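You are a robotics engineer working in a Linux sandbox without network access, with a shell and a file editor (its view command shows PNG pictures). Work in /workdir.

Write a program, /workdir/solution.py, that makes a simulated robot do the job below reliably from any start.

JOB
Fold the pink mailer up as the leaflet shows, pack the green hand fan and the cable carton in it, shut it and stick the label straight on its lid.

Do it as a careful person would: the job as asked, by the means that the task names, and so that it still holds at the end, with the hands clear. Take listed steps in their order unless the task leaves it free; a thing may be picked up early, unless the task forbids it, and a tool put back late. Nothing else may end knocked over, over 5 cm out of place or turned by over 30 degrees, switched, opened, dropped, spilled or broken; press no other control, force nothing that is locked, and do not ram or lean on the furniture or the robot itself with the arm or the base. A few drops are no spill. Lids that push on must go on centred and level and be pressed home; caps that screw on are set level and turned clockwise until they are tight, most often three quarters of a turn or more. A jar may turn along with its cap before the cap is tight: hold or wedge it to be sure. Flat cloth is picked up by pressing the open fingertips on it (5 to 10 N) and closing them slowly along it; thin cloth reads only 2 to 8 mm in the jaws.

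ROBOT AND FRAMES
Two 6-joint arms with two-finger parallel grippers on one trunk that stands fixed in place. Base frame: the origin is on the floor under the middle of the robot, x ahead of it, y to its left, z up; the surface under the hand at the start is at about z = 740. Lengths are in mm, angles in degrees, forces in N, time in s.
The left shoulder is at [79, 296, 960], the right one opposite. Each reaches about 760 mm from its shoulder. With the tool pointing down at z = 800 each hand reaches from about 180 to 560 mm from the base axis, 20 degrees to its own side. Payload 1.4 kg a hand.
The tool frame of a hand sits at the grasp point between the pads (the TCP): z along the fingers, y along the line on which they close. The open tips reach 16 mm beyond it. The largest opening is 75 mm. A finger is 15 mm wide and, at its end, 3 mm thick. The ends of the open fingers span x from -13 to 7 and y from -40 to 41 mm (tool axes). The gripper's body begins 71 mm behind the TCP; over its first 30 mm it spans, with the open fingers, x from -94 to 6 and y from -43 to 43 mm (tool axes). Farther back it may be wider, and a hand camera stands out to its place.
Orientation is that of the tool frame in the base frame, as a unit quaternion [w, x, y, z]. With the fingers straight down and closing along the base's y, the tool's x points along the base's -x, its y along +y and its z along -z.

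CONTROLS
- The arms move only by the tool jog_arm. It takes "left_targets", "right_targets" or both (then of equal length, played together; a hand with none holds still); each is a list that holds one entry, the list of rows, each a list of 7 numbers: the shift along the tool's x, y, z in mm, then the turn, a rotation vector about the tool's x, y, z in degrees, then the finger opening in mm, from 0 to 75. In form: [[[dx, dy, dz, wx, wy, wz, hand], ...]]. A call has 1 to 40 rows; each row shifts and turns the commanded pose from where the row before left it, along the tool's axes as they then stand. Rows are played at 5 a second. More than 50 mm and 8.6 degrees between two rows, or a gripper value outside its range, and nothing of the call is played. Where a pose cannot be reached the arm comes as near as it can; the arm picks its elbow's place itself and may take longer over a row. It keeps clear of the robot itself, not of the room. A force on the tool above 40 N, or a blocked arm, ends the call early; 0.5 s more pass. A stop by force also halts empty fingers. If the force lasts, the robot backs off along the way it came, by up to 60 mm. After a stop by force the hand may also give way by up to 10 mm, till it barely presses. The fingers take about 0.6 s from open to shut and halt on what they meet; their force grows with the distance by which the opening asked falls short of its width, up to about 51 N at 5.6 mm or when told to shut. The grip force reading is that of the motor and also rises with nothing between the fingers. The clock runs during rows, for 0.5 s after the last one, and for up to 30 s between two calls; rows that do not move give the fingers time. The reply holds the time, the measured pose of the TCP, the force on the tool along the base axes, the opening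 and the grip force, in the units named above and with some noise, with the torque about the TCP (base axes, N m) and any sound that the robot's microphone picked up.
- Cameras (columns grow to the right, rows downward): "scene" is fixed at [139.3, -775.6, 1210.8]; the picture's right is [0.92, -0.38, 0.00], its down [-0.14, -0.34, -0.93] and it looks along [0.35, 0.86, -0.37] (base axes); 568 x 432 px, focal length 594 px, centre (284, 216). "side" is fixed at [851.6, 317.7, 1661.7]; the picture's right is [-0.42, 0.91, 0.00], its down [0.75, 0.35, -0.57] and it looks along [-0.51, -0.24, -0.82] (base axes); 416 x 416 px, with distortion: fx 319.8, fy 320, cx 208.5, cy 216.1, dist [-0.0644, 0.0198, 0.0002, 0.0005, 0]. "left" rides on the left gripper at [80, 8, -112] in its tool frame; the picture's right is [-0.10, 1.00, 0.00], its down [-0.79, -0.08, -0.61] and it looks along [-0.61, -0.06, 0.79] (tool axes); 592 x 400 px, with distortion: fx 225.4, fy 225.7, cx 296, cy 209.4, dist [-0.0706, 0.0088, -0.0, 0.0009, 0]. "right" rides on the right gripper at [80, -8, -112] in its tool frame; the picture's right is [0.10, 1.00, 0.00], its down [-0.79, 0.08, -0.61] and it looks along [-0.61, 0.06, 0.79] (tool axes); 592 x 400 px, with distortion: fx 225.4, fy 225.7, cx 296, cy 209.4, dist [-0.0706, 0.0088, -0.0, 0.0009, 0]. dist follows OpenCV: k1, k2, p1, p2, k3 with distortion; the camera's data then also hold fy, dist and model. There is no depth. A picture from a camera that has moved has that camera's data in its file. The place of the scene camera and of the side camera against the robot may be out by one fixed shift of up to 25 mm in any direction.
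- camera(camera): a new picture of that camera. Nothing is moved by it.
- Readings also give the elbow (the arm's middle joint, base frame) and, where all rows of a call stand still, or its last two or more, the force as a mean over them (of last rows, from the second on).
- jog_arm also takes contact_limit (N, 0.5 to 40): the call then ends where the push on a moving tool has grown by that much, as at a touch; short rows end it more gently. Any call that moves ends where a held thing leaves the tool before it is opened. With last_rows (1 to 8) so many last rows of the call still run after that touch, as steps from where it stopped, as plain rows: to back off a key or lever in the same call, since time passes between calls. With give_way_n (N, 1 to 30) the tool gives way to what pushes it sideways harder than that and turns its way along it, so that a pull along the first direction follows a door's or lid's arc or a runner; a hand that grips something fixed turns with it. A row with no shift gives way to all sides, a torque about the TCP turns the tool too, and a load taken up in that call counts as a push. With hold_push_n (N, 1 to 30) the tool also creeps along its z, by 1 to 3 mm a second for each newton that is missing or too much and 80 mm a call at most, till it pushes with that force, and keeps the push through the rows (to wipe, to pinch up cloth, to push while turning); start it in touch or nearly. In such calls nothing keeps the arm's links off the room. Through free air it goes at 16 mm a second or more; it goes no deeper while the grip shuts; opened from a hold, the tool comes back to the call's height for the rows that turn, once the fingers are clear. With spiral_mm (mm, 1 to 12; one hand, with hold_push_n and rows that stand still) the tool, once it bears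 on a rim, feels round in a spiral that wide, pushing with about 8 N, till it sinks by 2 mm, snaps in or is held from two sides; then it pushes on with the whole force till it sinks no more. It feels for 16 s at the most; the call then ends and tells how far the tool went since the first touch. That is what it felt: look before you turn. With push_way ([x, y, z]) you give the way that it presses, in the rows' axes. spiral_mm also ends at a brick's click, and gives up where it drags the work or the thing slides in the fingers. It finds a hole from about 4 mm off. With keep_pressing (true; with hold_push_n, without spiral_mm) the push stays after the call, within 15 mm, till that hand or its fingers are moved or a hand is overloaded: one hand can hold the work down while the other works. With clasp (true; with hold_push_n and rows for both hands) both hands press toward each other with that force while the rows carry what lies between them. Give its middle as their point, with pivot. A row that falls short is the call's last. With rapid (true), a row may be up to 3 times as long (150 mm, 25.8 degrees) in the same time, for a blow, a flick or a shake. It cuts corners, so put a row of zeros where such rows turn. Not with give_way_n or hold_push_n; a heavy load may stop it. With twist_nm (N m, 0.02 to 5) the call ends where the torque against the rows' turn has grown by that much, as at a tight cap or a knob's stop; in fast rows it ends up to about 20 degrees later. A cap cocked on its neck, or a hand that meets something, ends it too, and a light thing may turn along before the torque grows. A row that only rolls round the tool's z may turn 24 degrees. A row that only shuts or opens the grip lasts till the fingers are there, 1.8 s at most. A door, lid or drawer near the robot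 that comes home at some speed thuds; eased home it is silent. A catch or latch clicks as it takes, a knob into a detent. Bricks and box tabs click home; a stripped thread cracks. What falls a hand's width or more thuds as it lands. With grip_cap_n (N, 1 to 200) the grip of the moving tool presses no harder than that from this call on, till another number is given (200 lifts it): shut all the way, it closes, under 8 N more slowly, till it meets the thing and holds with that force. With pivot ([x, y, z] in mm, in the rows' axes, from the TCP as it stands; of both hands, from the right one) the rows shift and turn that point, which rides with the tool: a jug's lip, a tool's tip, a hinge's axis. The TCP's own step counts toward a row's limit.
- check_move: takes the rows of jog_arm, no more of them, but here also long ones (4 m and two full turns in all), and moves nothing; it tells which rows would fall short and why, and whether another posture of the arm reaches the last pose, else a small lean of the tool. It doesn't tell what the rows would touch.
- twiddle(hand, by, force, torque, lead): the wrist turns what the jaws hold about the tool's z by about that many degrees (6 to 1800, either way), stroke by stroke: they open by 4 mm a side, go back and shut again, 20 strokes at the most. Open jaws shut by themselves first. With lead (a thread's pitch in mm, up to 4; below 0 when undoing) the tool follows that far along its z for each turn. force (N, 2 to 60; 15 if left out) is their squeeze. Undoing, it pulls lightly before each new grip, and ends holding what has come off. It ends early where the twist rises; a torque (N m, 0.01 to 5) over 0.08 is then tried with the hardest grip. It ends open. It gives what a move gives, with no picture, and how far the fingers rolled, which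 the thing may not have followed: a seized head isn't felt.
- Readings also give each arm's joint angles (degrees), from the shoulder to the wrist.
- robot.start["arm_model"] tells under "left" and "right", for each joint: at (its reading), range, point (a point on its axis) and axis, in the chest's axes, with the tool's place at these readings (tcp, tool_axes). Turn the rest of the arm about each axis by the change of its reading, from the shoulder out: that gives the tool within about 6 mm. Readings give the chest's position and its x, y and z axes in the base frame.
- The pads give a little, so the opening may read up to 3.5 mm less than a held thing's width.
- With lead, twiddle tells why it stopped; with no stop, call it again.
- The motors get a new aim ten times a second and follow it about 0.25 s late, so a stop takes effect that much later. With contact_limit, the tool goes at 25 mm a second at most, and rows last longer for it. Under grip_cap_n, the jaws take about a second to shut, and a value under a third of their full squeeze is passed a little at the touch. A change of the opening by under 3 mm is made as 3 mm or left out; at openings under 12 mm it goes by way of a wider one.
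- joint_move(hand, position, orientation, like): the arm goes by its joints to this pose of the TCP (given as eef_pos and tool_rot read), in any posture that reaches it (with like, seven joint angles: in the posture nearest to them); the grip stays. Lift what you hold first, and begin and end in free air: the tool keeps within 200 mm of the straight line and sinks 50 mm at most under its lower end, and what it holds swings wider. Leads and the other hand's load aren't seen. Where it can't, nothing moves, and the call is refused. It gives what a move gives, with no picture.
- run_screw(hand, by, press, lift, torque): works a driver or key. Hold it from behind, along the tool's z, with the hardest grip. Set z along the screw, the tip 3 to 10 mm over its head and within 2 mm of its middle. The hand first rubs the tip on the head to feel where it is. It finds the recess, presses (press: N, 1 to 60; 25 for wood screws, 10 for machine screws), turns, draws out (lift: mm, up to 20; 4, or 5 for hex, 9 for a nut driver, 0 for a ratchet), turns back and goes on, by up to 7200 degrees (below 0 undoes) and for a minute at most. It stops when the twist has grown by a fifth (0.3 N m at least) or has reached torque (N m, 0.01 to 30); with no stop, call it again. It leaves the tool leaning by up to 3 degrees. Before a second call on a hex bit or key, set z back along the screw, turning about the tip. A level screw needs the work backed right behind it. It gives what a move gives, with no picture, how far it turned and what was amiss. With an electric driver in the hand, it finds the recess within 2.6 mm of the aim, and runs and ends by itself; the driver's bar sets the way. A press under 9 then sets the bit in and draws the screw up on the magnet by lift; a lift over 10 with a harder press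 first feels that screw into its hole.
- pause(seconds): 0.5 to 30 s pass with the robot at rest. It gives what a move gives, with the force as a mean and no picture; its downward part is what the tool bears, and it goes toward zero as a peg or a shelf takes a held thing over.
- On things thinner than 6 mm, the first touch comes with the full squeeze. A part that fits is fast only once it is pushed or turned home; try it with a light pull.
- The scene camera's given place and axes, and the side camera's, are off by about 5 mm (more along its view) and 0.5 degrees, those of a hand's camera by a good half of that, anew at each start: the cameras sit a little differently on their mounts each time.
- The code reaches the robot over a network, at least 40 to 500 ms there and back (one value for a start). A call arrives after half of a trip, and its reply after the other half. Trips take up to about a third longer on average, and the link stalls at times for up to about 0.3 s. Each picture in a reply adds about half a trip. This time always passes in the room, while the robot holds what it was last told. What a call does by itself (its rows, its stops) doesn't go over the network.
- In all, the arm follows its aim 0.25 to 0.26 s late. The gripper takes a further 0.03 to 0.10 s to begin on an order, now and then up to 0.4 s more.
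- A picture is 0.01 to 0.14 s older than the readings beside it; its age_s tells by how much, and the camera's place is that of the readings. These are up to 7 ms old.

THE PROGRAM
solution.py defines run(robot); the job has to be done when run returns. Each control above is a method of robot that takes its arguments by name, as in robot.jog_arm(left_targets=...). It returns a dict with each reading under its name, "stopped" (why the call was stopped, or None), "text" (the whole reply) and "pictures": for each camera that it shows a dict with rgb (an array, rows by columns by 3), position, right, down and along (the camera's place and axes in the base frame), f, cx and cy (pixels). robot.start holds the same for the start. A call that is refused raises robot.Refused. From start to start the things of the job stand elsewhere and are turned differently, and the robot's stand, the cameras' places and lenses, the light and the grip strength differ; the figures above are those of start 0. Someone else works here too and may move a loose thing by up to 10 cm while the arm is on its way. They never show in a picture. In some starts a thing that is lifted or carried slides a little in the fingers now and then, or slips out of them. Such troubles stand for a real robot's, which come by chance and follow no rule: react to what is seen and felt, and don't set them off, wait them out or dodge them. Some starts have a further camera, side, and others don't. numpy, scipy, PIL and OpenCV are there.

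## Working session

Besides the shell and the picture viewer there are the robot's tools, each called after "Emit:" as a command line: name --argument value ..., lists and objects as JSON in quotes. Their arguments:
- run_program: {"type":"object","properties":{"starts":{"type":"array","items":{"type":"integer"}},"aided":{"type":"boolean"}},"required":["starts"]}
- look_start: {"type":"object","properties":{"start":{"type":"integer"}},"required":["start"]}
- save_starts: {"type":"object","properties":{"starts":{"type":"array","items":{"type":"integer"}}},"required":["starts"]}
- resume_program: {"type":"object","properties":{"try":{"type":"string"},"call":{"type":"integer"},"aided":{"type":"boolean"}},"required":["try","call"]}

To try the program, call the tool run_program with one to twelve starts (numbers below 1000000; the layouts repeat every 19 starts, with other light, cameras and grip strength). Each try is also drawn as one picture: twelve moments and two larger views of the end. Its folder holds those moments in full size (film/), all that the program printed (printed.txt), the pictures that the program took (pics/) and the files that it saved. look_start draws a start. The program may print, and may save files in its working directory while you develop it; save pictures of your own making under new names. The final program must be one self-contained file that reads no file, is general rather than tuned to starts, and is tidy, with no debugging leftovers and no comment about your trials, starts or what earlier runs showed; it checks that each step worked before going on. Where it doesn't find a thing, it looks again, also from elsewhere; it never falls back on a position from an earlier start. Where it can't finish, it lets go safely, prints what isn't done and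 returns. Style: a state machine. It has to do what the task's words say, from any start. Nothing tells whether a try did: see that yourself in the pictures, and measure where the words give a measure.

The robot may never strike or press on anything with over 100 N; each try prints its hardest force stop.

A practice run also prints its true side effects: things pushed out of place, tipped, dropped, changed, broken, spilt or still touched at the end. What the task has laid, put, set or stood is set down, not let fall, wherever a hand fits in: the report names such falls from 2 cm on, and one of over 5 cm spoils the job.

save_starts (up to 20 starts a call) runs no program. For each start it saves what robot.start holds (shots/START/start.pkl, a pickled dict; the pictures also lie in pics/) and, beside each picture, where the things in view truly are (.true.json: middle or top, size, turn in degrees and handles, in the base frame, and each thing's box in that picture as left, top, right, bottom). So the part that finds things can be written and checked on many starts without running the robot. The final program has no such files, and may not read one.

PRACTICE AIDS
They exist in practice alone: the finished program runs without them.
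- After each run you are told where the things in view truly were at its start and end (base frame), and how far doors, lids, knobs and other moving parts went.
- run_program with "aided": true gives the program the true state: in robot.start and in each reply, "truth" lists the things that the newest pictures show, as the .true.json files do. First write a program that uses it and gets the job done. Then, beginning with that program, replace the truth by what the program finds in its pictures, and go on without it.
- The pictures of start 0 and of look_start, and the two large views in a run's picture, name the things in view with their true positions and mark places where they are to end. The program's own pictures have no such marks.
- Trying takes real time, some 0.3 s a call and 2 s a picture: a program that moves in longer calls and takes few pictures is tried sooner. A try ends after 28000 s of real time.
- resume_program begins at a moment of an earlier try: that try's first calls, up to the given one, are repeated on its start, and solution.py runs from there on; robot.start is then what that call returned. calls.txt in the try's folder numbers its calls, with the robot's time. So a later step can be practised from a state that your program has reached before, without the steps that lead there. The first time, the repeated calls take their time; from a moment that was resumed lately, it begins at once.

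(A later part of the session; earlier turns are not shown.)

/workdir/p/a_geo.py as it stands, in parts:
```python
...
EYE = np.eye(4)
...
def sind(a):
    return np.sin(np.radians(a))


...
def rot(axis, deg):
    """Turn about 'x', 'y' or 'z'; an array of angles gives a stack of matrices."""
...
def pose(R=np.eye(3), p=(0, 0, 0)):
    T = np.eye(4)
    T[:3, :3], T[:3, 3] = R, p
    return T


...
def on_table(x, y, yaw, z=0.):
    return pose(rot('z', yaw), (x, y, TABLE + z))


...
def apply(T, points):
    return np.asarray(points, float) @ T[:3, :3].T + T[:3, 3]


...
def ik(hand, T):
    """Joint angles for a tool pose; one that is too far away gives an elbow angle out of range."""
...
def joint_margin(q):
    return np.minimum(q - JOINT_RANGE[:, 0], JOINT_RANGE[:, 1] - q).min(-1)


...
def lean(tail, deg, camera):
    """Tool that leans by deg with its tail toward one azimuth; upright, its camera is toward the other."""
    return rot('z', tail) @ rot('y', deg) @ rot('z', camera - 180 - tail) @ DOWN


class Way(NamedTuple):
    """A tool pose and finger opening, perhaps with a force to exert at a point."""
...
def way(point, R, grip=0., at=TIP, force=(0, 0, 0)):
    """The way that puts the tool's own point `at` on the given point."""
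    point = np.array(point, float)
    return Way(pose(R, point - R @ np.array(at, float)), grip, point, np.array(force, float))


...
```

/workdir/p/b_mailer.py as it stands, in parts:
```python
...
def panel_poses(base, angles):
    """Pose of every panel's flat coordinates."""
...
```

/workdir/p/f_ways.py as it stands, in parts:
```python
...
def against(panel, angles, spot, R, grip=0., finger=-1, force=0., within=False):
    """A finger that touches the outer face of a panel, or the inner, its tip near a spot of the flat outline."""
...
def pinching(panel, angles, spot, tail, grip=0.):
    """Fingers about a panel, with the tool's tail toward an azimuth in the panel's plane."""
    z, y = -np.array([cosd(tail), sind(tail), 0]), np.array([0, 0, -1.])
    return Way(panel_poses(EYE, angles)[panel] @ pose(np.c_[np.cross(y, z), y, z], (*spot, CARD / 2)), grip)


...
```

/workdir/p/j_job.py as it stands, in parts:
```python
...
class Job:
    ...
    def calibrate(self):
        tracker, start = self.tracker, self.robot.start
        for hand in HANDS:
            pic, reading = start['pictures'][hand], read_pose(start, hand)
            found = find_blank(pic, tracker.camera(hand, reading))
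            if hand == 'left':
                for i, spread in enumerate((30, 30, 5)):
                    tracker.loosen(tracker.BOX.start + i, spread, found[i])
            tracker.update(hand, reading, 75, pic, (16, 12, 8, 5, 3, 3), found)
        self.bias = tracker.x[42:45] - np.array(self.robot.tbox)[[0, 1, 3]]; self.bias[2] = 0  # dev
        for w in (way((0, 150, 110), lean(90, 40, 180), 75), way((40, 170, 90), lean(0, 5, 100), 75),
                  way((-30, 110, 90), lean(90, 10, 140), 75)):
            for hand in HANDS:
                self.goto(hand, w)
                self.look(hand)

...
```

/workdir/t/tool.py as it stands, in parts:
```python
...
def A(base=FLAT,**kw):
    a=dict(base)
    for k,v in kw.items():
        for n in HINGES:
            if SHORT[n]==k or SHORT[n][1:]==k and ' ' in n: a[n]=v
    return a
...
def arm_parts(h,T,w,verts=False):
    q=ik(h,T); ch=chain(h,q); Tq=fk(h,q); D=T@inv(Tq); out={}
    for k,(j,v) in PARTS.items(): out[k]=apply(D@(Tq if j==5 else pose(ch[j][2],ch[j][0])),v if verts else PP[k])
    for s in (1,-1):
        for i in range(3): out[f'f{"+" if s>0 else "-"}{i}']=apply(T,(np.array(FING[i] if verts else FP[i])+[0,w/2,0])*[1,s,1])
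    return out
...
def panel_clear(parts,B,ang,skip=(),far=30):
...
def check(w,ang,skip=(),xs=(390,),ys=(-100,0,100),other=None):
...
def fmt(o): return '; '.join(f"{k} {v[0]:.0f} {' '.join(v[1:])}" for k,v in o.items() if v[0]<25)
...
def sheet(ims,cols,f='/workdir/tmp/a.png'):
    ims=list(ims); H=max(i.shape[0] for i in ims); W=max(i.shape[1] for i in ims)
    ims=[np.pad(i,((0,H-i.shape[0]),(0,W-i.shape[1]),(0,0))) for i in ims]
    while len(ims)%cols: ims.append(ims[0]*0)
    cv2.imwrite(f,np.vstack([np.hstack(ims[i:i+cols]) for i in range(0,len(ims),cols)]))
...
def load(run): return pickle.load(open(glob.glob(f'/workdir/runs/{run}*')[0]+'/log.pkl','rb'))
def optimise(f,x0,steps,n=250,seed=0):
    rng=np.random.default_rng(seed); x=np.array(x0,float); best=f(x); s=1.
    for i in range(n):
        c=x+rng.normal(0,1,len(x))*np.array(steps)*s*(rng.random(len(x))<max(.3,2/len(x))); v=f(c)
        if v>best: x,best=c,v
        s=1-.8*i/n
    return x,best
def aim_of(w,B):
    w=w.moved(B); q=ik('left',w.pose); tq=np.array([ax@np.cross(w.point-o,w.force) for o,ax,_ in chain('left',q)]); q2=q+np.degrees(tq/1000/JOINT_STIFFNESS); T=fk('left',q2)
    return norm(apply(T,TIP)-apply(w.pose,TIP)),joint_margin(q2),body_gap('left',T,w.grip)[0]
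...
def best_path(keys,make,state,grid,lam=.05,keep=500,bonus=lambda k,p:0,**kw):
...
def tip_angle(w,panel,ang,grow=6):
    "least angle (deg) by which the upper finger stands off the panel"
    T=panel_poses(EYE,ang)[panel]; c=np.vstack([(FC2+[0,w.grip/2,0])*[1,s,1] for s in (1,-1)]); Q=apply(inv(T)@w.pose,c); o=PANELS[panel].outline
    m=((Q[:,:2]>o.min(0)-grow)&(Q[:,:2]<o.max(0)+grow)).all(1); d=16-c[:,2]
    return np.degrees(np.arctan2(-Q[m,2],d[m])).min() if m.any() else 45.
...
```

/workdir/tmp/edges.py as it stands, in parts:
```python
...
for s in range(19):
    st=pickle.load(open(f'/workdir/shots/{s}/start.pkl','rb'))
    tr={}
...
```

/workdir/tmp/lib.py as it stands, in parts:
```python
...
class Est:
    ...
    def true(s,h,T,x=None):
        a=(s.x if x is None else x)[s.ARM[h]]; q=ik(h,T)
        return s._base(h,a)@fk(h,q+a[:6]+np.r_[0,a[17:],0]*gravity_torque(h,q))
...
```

Emit:
resume_program --try "runs/076_start2" --call 203 --aided true

```text
start 2: the program ran to its end; ended at 507 s after 22 calls; force stops 0; side effects: none; picture: runs/077_start2/film.png
truly, at the start (base frame, mm): pink mailer middle [318.0, -10.0, 741.0], turned -92.0 degrees; green hand fan middle [248.0, 391.0, 761.0], turned -166.0 degrees; pink mailer inside top [322.0, -10.0, 743.0], turned -92.0 degrees; cable carton middle [532.0, 304.0, 749.0], turned -173.0 degrees; label middle [503.0, -377.0, 815.0], turned -97.0 degrees; pink mailer left inner wall middle [325.0, 222.0, 741.0], turned to 0.0 degrees (shut 90.0, open 0.0); pink mailer left wall top middle [324.0, 182.0, 741.0], turned to 0.0 degrees (shut 90.0, open 0.0); pink mailer left outer wall middle [322.0, 141.0, 741.0], turned to 0.0 degrees (shut 90.0, open 0.0); pink mailer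 left back ear middle [420.0, 125.0, 741.0], turned to 0.0 degrees (shut 90.0, open 0.0); pink mailer right front ear middle [216.0, -144.0, 741.0], turned to -0.0 degrees (shut 90.0, open 0.0); pink mailer right outer wall middle [313.0, -160.0, 741.0], turned to -0.0 degrees (shut 90.0, open 0.0); pink mailer left front ear middle [224.0, 131.0, 741.0], turned to -0.0 degrees (shut 90.0, open 0.0); pink mailer front wall middle [219.0, -7.0, 741.0], turned to 0.0 degrees (shut 90.0, open 0.0); pink mailer right wall top middle [312.0, -201.0, 741.0], turned to 0.0 degrees (shut 90.0, open 0.0); pink mailer right back ear middle [412.0, -150.0, 741.0], turned to 0.0 degrees (shut 90.0, open 0.0); pink mailer right inner wall middle [311.0, -242.0, 741.0], turned to 0.0 degrees (shut 90.0, open 0.0)
truly, at the end (base frame, mm): pink mailer middle [375.0, 14.0, 741.0], turned -91.0 degrees; green hand fan middle [248.0, 391.0, 761.0], turned -166.0 degrees; pink mailer inside top [379.0, 14.0, 743.0], turned -91.0 degrees; cable carton middle [532.0, 304.0, 749.0], turned -173.0 degrees; label middle [503.0, -377.0, 815.0], turned -97.0 degrees; pink mailer left lid wing middle [442.0, 143.0, 876.0], turned to -3.1 degrees (shut 90.0, open 0.0); pink mailer right lid wing middle [438.0, -117.0, 876.0], turned to 0.1 degrees (shut 90.0, open 0.0); pink mailer left wall top middle [376.0, 124.0, 817.0], turned to 88.2 degrees (shut 90.0, open 0.0); pink mailer right wall top middle [374.0, -96.0, 817.0], turned to 83.5 degrees (shut 90.0, open 0.0); pink mailer left outer wall middle [376.0, 127.0, 779.0], turned to 89.6 degrees (shut 90.0, open 0.0); pink mailer right outer wall middle [374.0, -100.0, 779.0], turned to 89.7 degrees (shut 90.0, open 0.0); pink mailer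 left inner wall middle [376.0, 120.0, 780.0], turned to 91.3 degrees (shut 90.0, open 0.0); pink mailer right inner wall middle [374.0, -93.0, 780.0], turned to 95.9 degrees (shut 90.0, open 0.0); pink mailer left back ear middle [410.0, 124.0, 778.0], turned to 89.5 degrees (shut 90.0, open 0.0); pink mailer right front ear middle [339.0, -96.0, 778.0], turned to 89.5 degrees (shut 90.0, open 0.0); pink mailer left front ear middle [341.0, 124.0, 778.0], turned to 89.5 degrees (shut 90.0, open 0.0)
truly, parts that move: pink mailer left inner wall turns from 90 (shut) to 0 (open) degrees: 0 at the start, 0 to 108.5 on the way, 91.3 at the end; pink mailer left wall top turns from 90 (shut) to 0 (open) degrees: 0 at the start, 0 to 99.4 on the way, 88.2 at the end; pink mailer left outer wall turns from 90 (shut) to 0 (open) degrees: 0 at the start, 0 to 90.3 on the way, 89.6 at the end; pink mailer left back ear turns from 90 (shut) to 0 (open) degrees: 0 at the start, -16.5 to 157.1 on the way, 89.5 at the end; pink mailer right front ear turns from 90 (shut) to 0 (open) degrees: -0 at the start, -0 to 90 on the way, 89.5 at the end; pink mailer right outer wall turns from 90 (shut) to 0 (open) degrees: -0 at the start, -0 to 90.3 on the way, 89.7 at the end; pink mailer left front ear turns from 90 (shut) to 0 (open) degrees: -0 at the start, -7.3 to 157.2 on the way, 89.5 at the end; pink mailer front wall turns from 90 (shut) to 0 (open) degrees: 0 at the start, 0 to 89.1 on the way, 89.1 at the end
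#206 shut Y106.79 Z4.02 w8.6 g37.6 l[ -5 108  22] e[ 3 -2  4] F[-1 -1  4] w9 front=87 back=88? box[375, 13, 741, -1, 0]
  NOTE 207 ['heard: click, click']
#208 down Y106.76 Z2.79 w9.6 g1.9 l[ -8 109  13] e[ 17 -20  11] F[ 0 -2  5] w10 front=89 back=88? box[375, 13, 741, -1, 0]
#211 off l[-10 111  93] e[-2  1 -5] F[ 0  0 -2] w30 front=89? back=88? Lfe=90 Lbe=90 Lwin=-3 Lout=90 Ltop=83 Linn=96 box[375, 13, 741, 0, 0]
#216 pressed l[ -5 112 105] e[-1  2 -4] F[ 0 -1 -1] w0 front=89 back=88? Lfe=90? Lbe=90 Lwin=-3 Lout=90 Ltop=88 Linn=91 box[375, 13, 741, 0, 0]
#225 done l[  3 201 119] e[ 0 -1 -1] F[ 0 -1  0] w0 front=89? back=88? lid=-1? tuck=-0? Lwin=-3 Rwin=0 Ltop=88 Rtop=84 box[375, 14, 741, -1, 0]
== end @225 t=505 front=89? back=88? Lfe=90 Lbe=90 Lwin=-3 Lout=90 Ltop=88 Linn=91 Rfe=90 Rbe=90? Rout=90 Rtop=84 Rinn=96 box[375, 14, 741, -1, 0]
```

```bash
cd /workdir
cd t; python3 lg.py 077 "222,223,224,225" pic 2 1; python3 - <<'E'
import json,pickle
s=pickle.load(open('/workdir/shots/2/start.pkl','rb'))
for f in ('side','scene'):
    import glob
    for p in glob.glob(f'/workdir/shots/2/pics/*{f}*.true.json'):
        for t in json.load(open(p)) if isinstance(json.load(open(p)),list) else json.load(open(p)).get('things',[]):
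            if not t['name'].startswith('pink mailer ') or 'inside' in t['name']: print(f,t)
E
ls /workdir/tmp/*.png | head -50
```

```text
side {'name': 'pink mailer', 'centre': [318.0, -10.0, 741.0], 'size': [226.0, 123.0, 3.0], 'yaw': -92.0, 'tilt': 0, 'foot_top_z': [740.0, 743.0], 'box': [176, 194, 261, 249]}
side {'name': 'green hand fan', 'centre': [248.0, 391.0, 761.0], 'size': [92.0, 189.0, 42.0], 'yaw': -166.0, 'tilt': 4, 'foot_top_z': [733.0, 789.0], 'handles': [[239.0, 426.0, 756.0]], 'box': [265, 144, 297, 172]}
side {'name': 'pink mailer inside', 'top': [322.0, -10.0, 743.0], 'size': [182.0, 96.0], 'yaw': -92.0}
side {'name': 'cable carton', 'centre': [532.0, 304.0, 749.0], 'size': [75.0, 40.0, 18.0], 'yaw': -173.0, 'tilt': 0, 'foot_top_z': [740.0, 758.0], 'box': [327, 194, 356, 214]}
side {'name': 'label', 'centre': [503.0, -377.0, 815.0], 'size': [100.0, 100.0, 0.0], 'yaw': -97.0, 'tilt': 0, 'foot_top_z': [814.0, 816.0], 'box': [121, 292, 191, 354]}
scene {'name': 'pink mailer', 'centre': [318.0, -10.0, 741.0], 'size': [226.0, 123.0, 3.0], 'yaw': -92.0, 'tilt': 0, 'foot_top_z': [740.0, 743.0], 'box': [178, 239, 260, 302]}
scene {'name': 'green hand fan', 'centre': [248.0, 391.0, 761.0], 'size': [92.0, 189.0, 42.0], 'yaw': -166.0, 'tilt': 4, 'foot_top_z': [733.0, 789.0], 'handles': [[239.0, 426.0, 756.0]], 'box': [182, 171, 223, 202]}
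scene {'name': 'pink mailer inside', 'top': [322.0, -10.0, 743.0], 'size': [182.0, 96.0], 'yaw': -92.0}
scene {'name': 'cable carton', 'centre': [532.0, 304.0, 749.0], 'size': [75.0, 40.0, 18.0], 'yaw': -173.0, 'tilt': 0, 'foot_top_z': [740.0, 758.0], 'box': [305, 190, 341, 205]}
scene {'name': 'label', 'centre': [503.0, -377.0, 815.0], 'size': [100.0, 100.0, 0.0], 'yaw': -97.0, 'tilt': 0, 'foot_top_z': [814.0, 816.0], 'box': [335, 331, 439, 391]}
/workdir/tmp/a.png
/workdir/tmp/b.png
/workdir/tmp/templ.png
/workdir/tmp/tops.png
```

View /workdir/tmp/a.png

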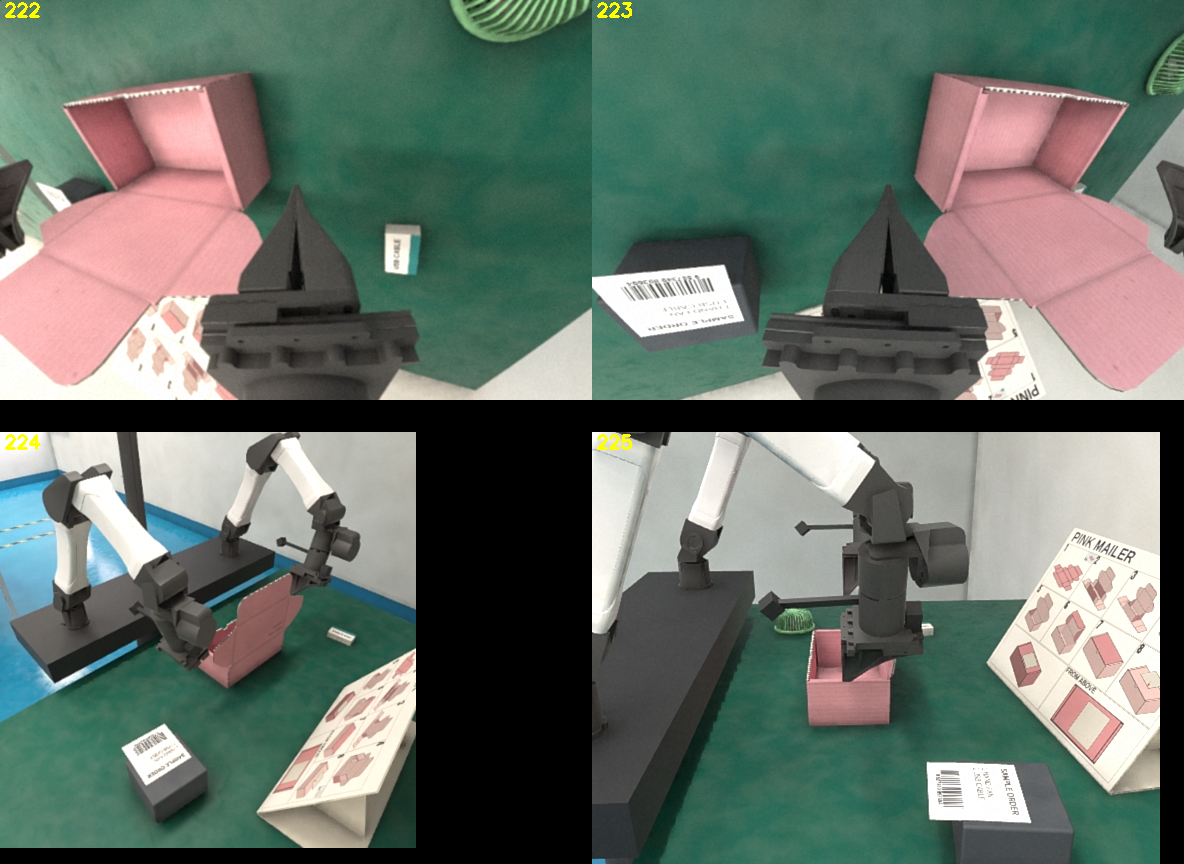

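```bash
cd /workdir; cat > t/o9.py <<'E'
from tool import *
import json
ims=[]
for s in range(19):
    st=pickle.load(open(f'/workdir/shots/{s}/start.pkl','rb')); row={}
    for cam in st['pictures']:
        p=glob.glob(f'/workdir/shots/{s}/pics/*{cam}*.true.json')[0]; d=json.load(open(p)); d=d if isinstance(d,list) else d['things']
        for t in d:
            row[t['name']]=t
            if t['name']=='green hand fan' and cam=='left':
                l,u,r,b=t['box']; c=((l+r)//2,(u+b)//2); h=max(r-l,b-u)//2+10
                im=cv2.getRectSubPix(np.ascontiguousarray(st['pictures'][cam]['rgb'][...,::-1]),(2*h,2*h),c); im=cv2.resize(im,(280,280),interpolation=cv2.INTER_CUBIC); cv2.putText(im,str(s),(4,16),0,.6,(0,255,255),2); ims.append(im)
    f=lambda n:(row[n]['centre'][:2],row[n]['yaw'],row[n].get('tilt')) if n in row else None
    print(s,list(st['pictures'])[3:],'box',f('pink mailer')[:2],'fan',f('green hand fan'),row.get('green hand fan',{}).get('size'),'carton',f('cable carton'),row.get('cable carton',{}).get('size'),'label',f('label'))
sheet(ims,5)
E
cd t; python3 o9.py
```

```text
0 ['side'] box ([327.0, -46.0], -95.0) fan ([279.0, 425.0], 143.0, 4) [92.0, 189.0, 42.0] carton ([506.0, 403.0], -171.0, 0) [75.0, 40.0, 18.0] label ([492.0, -310.0], -108.0, 0)
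1 ['side'] box ([367.0, -78.0], -92.0) fan ([505.0, 377.0], -164.0, 4) [92.0, 189.0, 42.0] carton ([360.0, 300.0], 2.0, 0) [75.0, 40.0, 18.0] label ([452.0, -356.0], -101.0, 0)
2 ['side'] box ([318.0, -10.0], -92.0) fan ([248.0, 391.0], -166.0, 4) [92.0, 189.0, 42.0] carton ([532.0, 304.0], -173.0, 0) [75.0, 40.0, 18.0] label ([503.0, -377.0], -97.0, 0)
3 ['side'] box ([410.0, 41.0], -82.0) fan ([330.0, 285.0], -86.0, 6) [92.0, 189.0, 42.0] carton ([520.0, 351.0], -24.0, 0) [75.0, 40.0, 18.0] label ([479.0, -373.0], -54.0, 0)
4 ['side'] box ([395.0, -92.0], -120.0) fan ([449.0, 422.0], -127.0, 4) [92.0, 189.0, 42.0] carton ([436.0, 246.0], -107.0, 0) [75.0, 40.0, 18.0] label ([497.0, -419.0], -99.0, 0)
5 ['side'] box ([414.0, -67.0], -100.0) fan ([458.0, 382.0], 167.0, 4) [92.0, 189.0, 42.0] carton ([573.0, 234.0], 67.0, 0) [75.0, 40.0, 18.0] label ([588.0, -370.0], -75.0, 0)
6 ['side'] box ([430.0, -28.0], -84.0) fan ([728.0, 237.0], 166.0, 4) [92.0, 189.0, 42.0] carton ([593.0, 243.0], -65.0, 0) [75.0, 40.0, 18.0] label ([632.0, -412.0], -70.0, 0)
7 ['side'] box ([357.0, -175.0], -103.0) fan ([465.0, 271.0], 48.0, 4) [92.0, 189.0, 42.0] carton ([546.0, 35.0], 129.0, 0) [75.0, 40.0, 18.0] label ([486.0, -446.0], -113.0, 0)
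8 ['side'] box ([316.0, 0.0], -79.0) fan ([347.0, 365.0], -149.0, 4) [92.0, 189.0, 42.0] carton ([561.0, 283.0], -143.0, 0) [75.0, 40.0, 18.0] label ([605.0, -279.0], -115.0, 0)
9 ['side'] box ([251.0, -68.0], -90.0) fan ([313.0, 449.0], -39.0, 4) [92.0, 189.0, 42.0] carton ([358.0, 255.0], -149.0, 0) [75.0, 40.0, 18.0] label ([498.0, -370.0], -63.0, 0)
10 ['side'] box ([442.0, -86.0], -122.0) fan ([428.0, 334.0], 174.0, 4) [92.0, 189.0, 42.0] carton ([733.0, 152.0], -118.0, 0) [75.0, 40.0, 18.0] label ([629.0, -447.0], -70.0, 0)
11 ['side'] box ([301.0, -20.0], -79.0) fan ([408.0, 396.0], -162.0, 4) [92.0, 189.0, 42.0] carton ([619.0, 236.0], 30.0, 0) [75.0, 40.0, 18.0] label ([469.0, -449.0], -67.0, 0)
12 ['side'] box ([358.0, -121.0], -89.0) fan ([324.0, 396.0], -133.0, 4) [92.0, 189.0, 42.0] carton ([487.0, 158.0], 4.0, 0) [75.0, 40.0, 18.0] label ([503.0, -381.0], -66.0, 0)
13 ['side'] box ([306.0, -161.0], -113.0) fan ([311.0, 274.0], -21.0, 4) [92.0, 189.0, 42.0] carton ([471.0, 235.0], 108.0, 0) [75.0, 40.0, 18.0] label ([493.0, -437.0], -105.0, 0)
14 ['side'] box ([351.0, 18.0], -56.0) fan ([257.0, 363.0], 169.0, 4) [92.0, 189.0, 42.0] carton ([427.0, 356.0], 126.0, 0) [75.0, 40.0, 18.0] label ([546.0, -324.0], -67.0, 0)
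15 ['side'] box ([427.0, -104.0], -97.0) fan ([533.0, 200.0], -5.0, 3) [92.0, 189.0, 42.0] carton ([346.0, 206.0], -7.0, 0) [75.0, 40.0, 18.0] label ([650.0, -397.0], -119.0, 0)
16 ['side'] box ([319.0, -138.0], -101.0) fan ([451.0, 196.0], -20.0, 2) [92.0, 189.0, 42.0] carton ([315.0, 374.0], -121.0, 0) [75.0, 40.0, 18.0] label ([441.0, -435.0], -107.0, 0)
17 ['side'] box ([369.0, 75.0], -88.0) fan ([432.0, 439.0], -150.0, 4) [92.0, 189.0, 42.0] carton ([605.0, 401.0], -83.0, 0) [75.0, 40.0, 18.0] label ([514.0, -243.0], -90.0, 0)
18 ['side'] box ([307.0, 45.0], -85.0) fan ([309.0, 414.0], -179.0, 4) [92.0, 189.0, 42.0] carton ([580.0, 373.0], 159.0, 0) [75.0, 40.0, 18.0] label ([508.0, -278.0], -109.0, 0)
```

View /workdir/tmp/a.png

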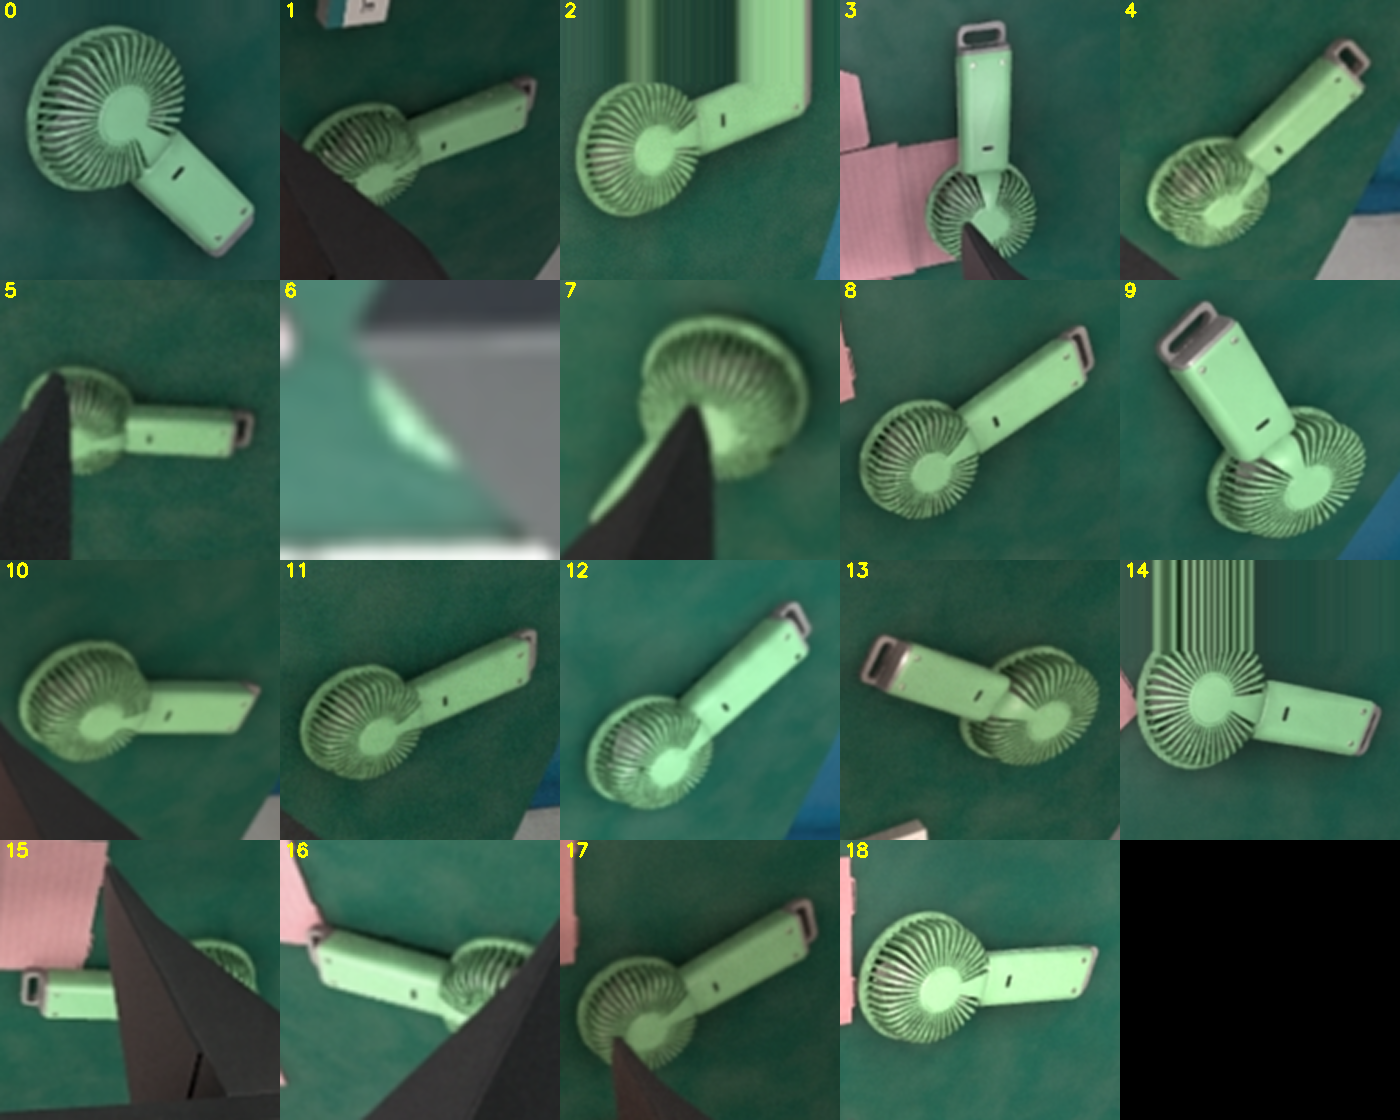

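View /workdir/tmp/tops.png

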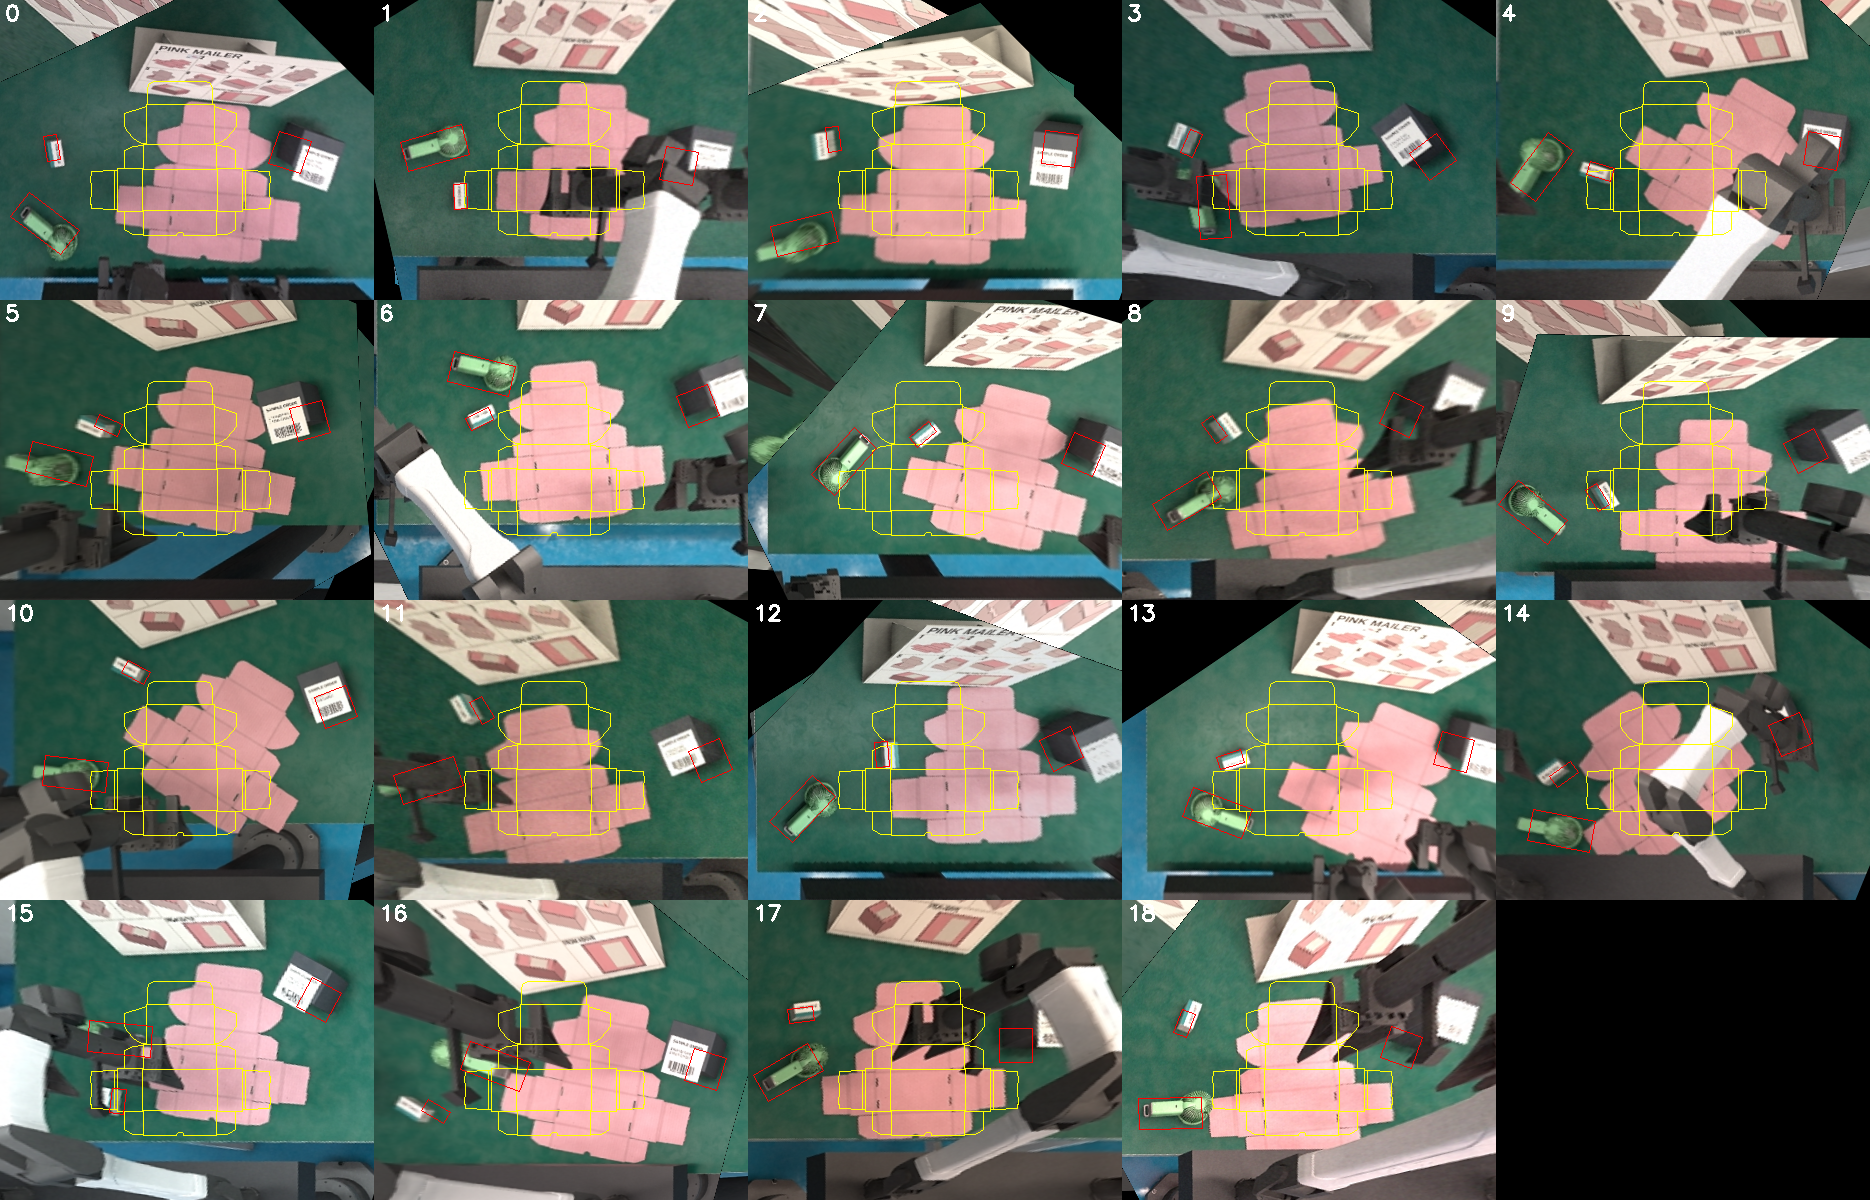

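```bash
cd /workdir; grep -l tops.png tmp/*.py t/*.py; cat $(grep -l tops.png tmp/*.py | head -1)
```

```text
(no output)
```

```bash
cd /workdir; cat > t/o9.py <<'E'
from tool import *
OPEN=A(front=88,back=88,fe=90,be=90,out=90,top=88,inn=92)
def chk(w,ang=OPEN,skip=(),**k): return fmt(check(w,ang,skip,xs=(370,),ys=(-20,40,100),**k))
print('fan')
for head in (-1,1):
  for roll in (0,8,14):
    for tilt in (0,12):
        # fan's x axis toward head
        a=9; yaw=head*(90-a)
        hc=np.array([-3,head*49.,0]); P=pose(rot('z',yaw),hc-48.5*rot('z',yaw)[:,0]+[0,0,3+46*sind(roll)])
        g=apply(P,(-22,0,9)); R=rot('z',-head*a)@rot('y',-roll)@lean(90,tilt,90)
        print(head,roll,tilt,g.round(),chk(way(g,R,44)))
print('carton')
for head in (-1,1):
  for roll in (12,18,24):
    for Y in (40,55):
        R=rot('y',-roll)@lean(90,10*(head>0),90); g=np.array([24,-head*Y,6+20*sind(roll)])
        print(head,roll,Y,chk(way(g,R,48)))
print('tuck pinch')
ang=A(OPEN,win=88)
for Y in (20,60):
 for beta in (0,25):
  for cam in (1,-1):
    out=[]
    for t in (0,30,60,90,105,120):
        a=A(ang,tuck=t); w=pinching('tuck',a,(300,Y),beta)
        if cam<0: w=Way(w.pose@pose(rot('z',180)))
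        out.append(f'{t}: '+chk(w,a,('tuck',)))
    print(Y,beta,cam,w.pose[:3,0].round(1),*out,sep='\n   ')
E
cd t; python3 o9.py
```

```text
fan
-1 0 0 [-14.  21.  12.] card 0 yawm lid
-1 0 12 [-14.  21.  12.] card 0 yawm lid
-1 8 0 [-14.  21.  18.] card 0 f-2 front
-1 8 12 [-14.  21.  18.] card 0 f-1 front
-1 14 0 [-14.  21.  23.] card 0 f-1 front
-1 14 12 [-14.  21.  23.] card 0 f-1 front
1 0 0 [-14. -21.  12.] card 0 f-1 front
1 0 12 [-14. -21.  12.] card 0 yawm lid
1 8 0 [-14. -21.  18.] card 0 f-1 front
1 8 12 [-14. -21.  18.] card 0 f-1 front
1 14 0 [-14. -21.  23.] card 0 f-1 front
1 14 12 [-14. -21.  23.] card 0 f-1 front
carton
-1 12 40 card 0 yawm lid
-1 12 55 card 0 yawm lid
-1 18 40 card 1 f-0 base
-1 18 55 card 1 f-0 base
-1 24 40 card 0 f-0 base
-1 24 55 card 0 f-0 base
1 12 40 card 0 f-2 Rtop
1 12 55 card 0 f-1 Rout
1 18 40 card 0 f-0 base
1 18 55 card 0 f-0 base
1 24 40 card 0 f-0 base
1 24 55 card 0 f-0 base
tuck pinch
20
   0
   1
   [0. 1. 0.]
   0: lim -204 q3 y-20
   30: 
   60: 
   90: lim 2 q3 y100
   105: lim -41 q3 y100
   120: lim -62 q3 y100
20
   0
   -1
   [-0. -1.  0.]
   0: lim -17 q3 y-20
   30: lim -11 q5 y-20
   60: lim -6 q5 y-20
   90: lim -11 q3 y100; card 25 f+2 Lwin
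   105: lim -54 q3 y100
   120: lim -72 q3 y100
20
   25
   1
   [0.4 0.9 0.2]
   0: lim 6 q3 y-20; card 23 rail tuck
   30: card 23 rail tuck
   60: card 23 rail tuck
   90: lim -10 q3 y100; card 23 rail tuck
   105: lim -47 q3 y100
   120: lim -64 q3 y100
20
   25
   -1
   [-0.4 -0.9 -0.2]
   0: lim -1 q5 y-20; card 8 rail tuck
   30: lim -1 q5 y-20; card 8 rail tuck
   60: lim 8 q5 y-20; card 8 rail tuck
   90: lim -13 q3 y100; card 1 rail Lwin
   105: lim -47 q3 y100
   120: lim -65 q3 y100
60
   0
   1
   [0. 1. 0.]
   0: lim -112 q3 y-20
   30: 
   60: 
   90: lim -4 q3 y100
   105: lim -46 q3 y100
   120: lim -67 q3 y100
60
   0
   -1
   [-0. -1.  0.]
   0: lim -6 q3 y-20
   30: lim -6 q5 y-20
   60: lim -2 q5 y-20
   90: lim -16 q3 y100; card 17 f+1 Lwin
   105: lim -60 q3 y100
   120: lim -76 q3 y100
60
   25
   1
   [0.4 0.9 0.2]
   0: lim 10 q3 y-20
   30: 
   60: lim 24 q2 y100; card 25 f+0 lid
   90: lim -16 q3 y100; card 25 f-0 lid
   105: lim -55 q3 y100
   120: lim -70 q3 y100
60
   25
   -1
   [-0.4 -0.9 -0.2]
   0: lim 5 q5 y-20
   30: lim 4 q5 y-20; card 25 f+0 lid
   60: lim 11 q5 y-20; card 24 f+0 lid
   90: lim -15 q3 y100
   105: lim -51 q3 y100
   120: lim -68 q3 y100
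```

```bash
cd /workdir; cat > t/o9.py <<'E'
from tool import *
OPEN=A(front=88,back=88,fe=90,be=90,out=90,top=88,inn=92)
B=[on_table(370,y,0) for y in (-20,100)]
def clear(w,skip=('base',)):
    out=[]
    for b in B:
        q=ik('left',b@w.pose); P=arm_parts('left',b@w.pose,w.grip)
        P['lift']=P['yawm']+[0,0,60]
        out+=[(joint_margin(q),'lim'),panel_clear(P,b,OPEN,skip)]
    return min(out,key=lambda o:o[0])
def fan(x):
    hx,a,roll,tilt,g=x; yaw=-(90-a); R0=rot('y',-roll)@rot('z',yaw)
    P=pose(R0,np.array([hx,-50,3+40*sind(roll)])-48.5*R0[:,0])
    return P,way(apply(P,(g,0,10)),R0@rot('z',90)@lean(90,tilt,90),42)
def f1(x):
    P,w=fan(x); return min(clear(w)[0],12)
for hx,a in ((0,0),(0,6),(6,12),(10,16),(-6,6)):
    x,v=optimise(lambda x:f1([hx,a,*x,-20])-.15*x[0]-.03*abs(x[1]),[13,0],[3,8],25); P,w=fan([hx,a,*x,-20]); print(hx,a,x,w.point.round(),clear(w),apply(P,[(-94,18,0),(-94,-18,0)])[:,:2].ravel())
def carton(x,X=26):
    roll,tilt,Y,yaw=x; R0=rot('y',-roll)@rot('z',yaw); P=pose(R0,(X,Y,6+20*sind(roll)))
    return P,way(apply(P,(0,0,5)),R0@lean(90,tilt,90),46)
for X in (18,26,32):
  for Y in (45,60):
    x,v=optimise(lambda x:min(clear(carton([x[0],x[1],Y,x[2]],X)[1])[0],10)-.15*x[0]-.03*abs(x[1])-.1*abs(x[2]),[22,0,0],[3,8,4],30); P,w=carton([x[0],x[1],Y,x[2]],X); print(X,Y,x,clear(w))
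E
cd t; time python3 o9.py
```

```text
0 0 [9.4 2.6] [-2. 18. 19.] (np.float64(5.014554699479493), 'f-2', 'front') [ 17.8  92.5 -17.8  92.5]
0 6 [-5.4 -0.3] [-6. 18. 10.] (np.float64(0.0), 'yawm', 'lid') [  3.   93.6 -32.7  89.8]
6 12 [-5.4 -0.3] [-7. 17. 11.] (np.float64(0.0), 'f+2', 'back') [ -6.   93.1 -41.   85.6]
10 16 [-5.4 -0.3] [-8. 16. 11.] (np.float64(0.0), 'f+2', 'back') [-11.9  91.9 -46.3  82. ]
-6 6 [-5.4 -0.3] [-12.  18.  10.] (np.float64(0.0), 'yawm', 'lid') [ -3.   93.6 -38.7  89.8]
18 45 [17.5 -3.8  0.5] (np.float64(9.68688482165936), 'yawm', 'lid')
18 60 [17.5 -3.2 -1.8] (np.float64(8.613403093223091), 'rail', 'front')
26 45 [22.  0.  0.] (np.float64(12.596523252780802), 'rail', 'front')
26 60 [22.  0.  0.] (np.float64(12.596523252780802), 'rail', 'front')
32 45 [28.2  1.  -0.4] (np.float64(8.423428664575829), 'f+0', 'back')
32 60 [28.2  1.  -0.4] (np.float64(8.423428664575829), 'f+0', 'back')
real	0m3.572s
user	0m3.666s
sys	0m0.044s
```

```bash
cd /workdir; cat > t/o9.py <<'E'
from tool import *
OPEN=A(front=88,back=88,fe=90,be=90,out=90,top=88,inn=92)
H=way((-10,110,79),lean(95,35,185),force=(0,0,-15))
print('holder',fmt(check(H,A(OPEN,win=88),('Ltop','Lout','Linn','Lfe'),xs=(370,))),aim_of(H,on_table(370,-100,0)),aim_of(H,on_table(370,20,0)))
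for lid in (20,40,60): print(lid,fmt(check(H,A(OPEN,win=88,lid=lid,tuck=115),('Ltop','Lout','Linn','Lfe'),xs=(370,))))
def st(k): return A(OPEN,Lwin=k,Rwin=88,lid=-4*(k>100)),('Lwin',)
mk=lambda k,p: against('left wing',st(k)[0],(205,157),lean(*p))
def bonus(k,p): return min(tip_angle(mk(k,p),'left wing',st(k)[0]),12)/4
t=best_path([-12,20,55,90,120,150,176],mk,st,(range(40,211,15),(25,35,45,55,65),range(120,261,20)),other=H,xs=(370,),ys=(-100,100),tip=4)
for k,*p,m in t: w=mk(k,p); print(k,p,m,round(tip_angle(w,'left wing',st(k)[0])),fmt(check(w,st(k)[0],('Lwin',),xs=(370,),other=H)))
E
cd t; time python3 o9.py
```

```text
holder card 10 rail Lwin (np.float64(73.68489349310298), np.float64(61.8442859645654), np.float64(90.75099713940622)) (np.float64(53.15222576144316), np.float64(54.965328074175176), np.float64(100.25571842016717))
20 card 9 f-0 Lwin
40 card 1 f-0 Lwin
60 card 2 f-0 Lwin
-12 [175, 55, 220] m16 -30 card 18 rail lid
20 [175, 55, 220] m16 -22 
55 [175, 55, 220] m16 -7 lim 18 q2 y100
90 [175, 55, 220] m16 -1 lim 16 q2 y100
120 [175, 55, 220] m16 22 lim 20 q2 y100
150 [175, 55, 220] m16 32 card 25 f-0 lid
176 [175, 55, 220] m10 26 card 4 f-0 lid
real	0m3.848s
user	0m4.263s
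sys	0m0.225s
```

```bash
cd /workdir; cat > t/o9.py <<'E'
from tool import *
OPEN=A(front=88,back=88,fe=90,be=90,out=90,top=88,inn=92)
H=way((-10,111.5,79),lean(95,38,185),force=(0,0,-15))
def st(k): return A(OPEN,Lwin=k,Rwin=88,lid=-4*(k>100)),('Lwin',)
mk=lambda k,p: against('left wing',st(k)[0],(205,155),lean(*p))
def bonus(k,p):
    n=panel_poses(EYE,st(k)[0])['left wing'][:3,2]; return 30*min(lean(*p)[:,2]@n,.45)
t=best_path([-12,20,55,90,120,150,176],mk,st,(range(40,211,15),(25,35,45,55,65),range(120,261,20)),other=H,xs=(370,),ys=(-100,100),tip=4,bonus=bonus)
for k,*p,m in t: w=mk(k,p); print(k,p,m,round(tip_angle(w,'left wing',st(k)[0])),fmt(check(w,st(k)[0],('Lwin',),xs=(370,),other=H)))
print('pinch')
ang=A(OPEN,win=88)
for Y,b0,b1 in ((20,35,0),(0,35,-10),(0,40,10),(-20,40,0)):
  print(Y,b0,b1)
  for t in (0,30,60,75,85):
    a=A(ang,tuck=t,lid=-6*t/85); w=pinching('tuck',a,(302,Y),b0+(b1-b0)*t/85); print('  ',t,fmt(check(w,a,('tuck',),xs=(370,),ys=(-20,40,100),other=H)))
E
cd t; time python3 o9.py
```

```text
-12 [85, 35, 240] m15 -6 lim 15 q3 y100
20 [85, 45, 240] m14 11 lim 14 q3 y100
55 [100, 45, 240] m16 25 
90 [115, 45, 240] m16 30 lim 23 q5 y-100
120 [130, 45, 240] m16 31 lim 19 q5 y-100
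150 [145, 45, 240] m16 31 lim 19 q5 y-100; card 22 f-0 lid
176 [145, 45, 240] m9 7 lim 20 q5 y-100; card 3 f-0 lid
pinch
20 35 0
   0 lim 17 q3 y100; card 19 rail tuck
   30 
   60 
   75 
   85 
0 35 -10
   0 lim 18 q3 y100; card 19 rail tuck
   30 
   60 
   75 
   85 lim 19 q4 y-20; card 19 f-2 Rwin; hand 16 rail rail
0 40 10
   0 lim 22 q3 y100; card 15 rail tuck
   30 card 22 rail tuck
   60 
   75 
   85 
-20 40 0
   0 lim 23 q3 y100; card 15 rail tuck
   30 card 24 rail tuck
   60 
   75 
   85 hand 15 rail rail
real	0m5.447s
user	0m6.013s
sys	0m0.200s
```

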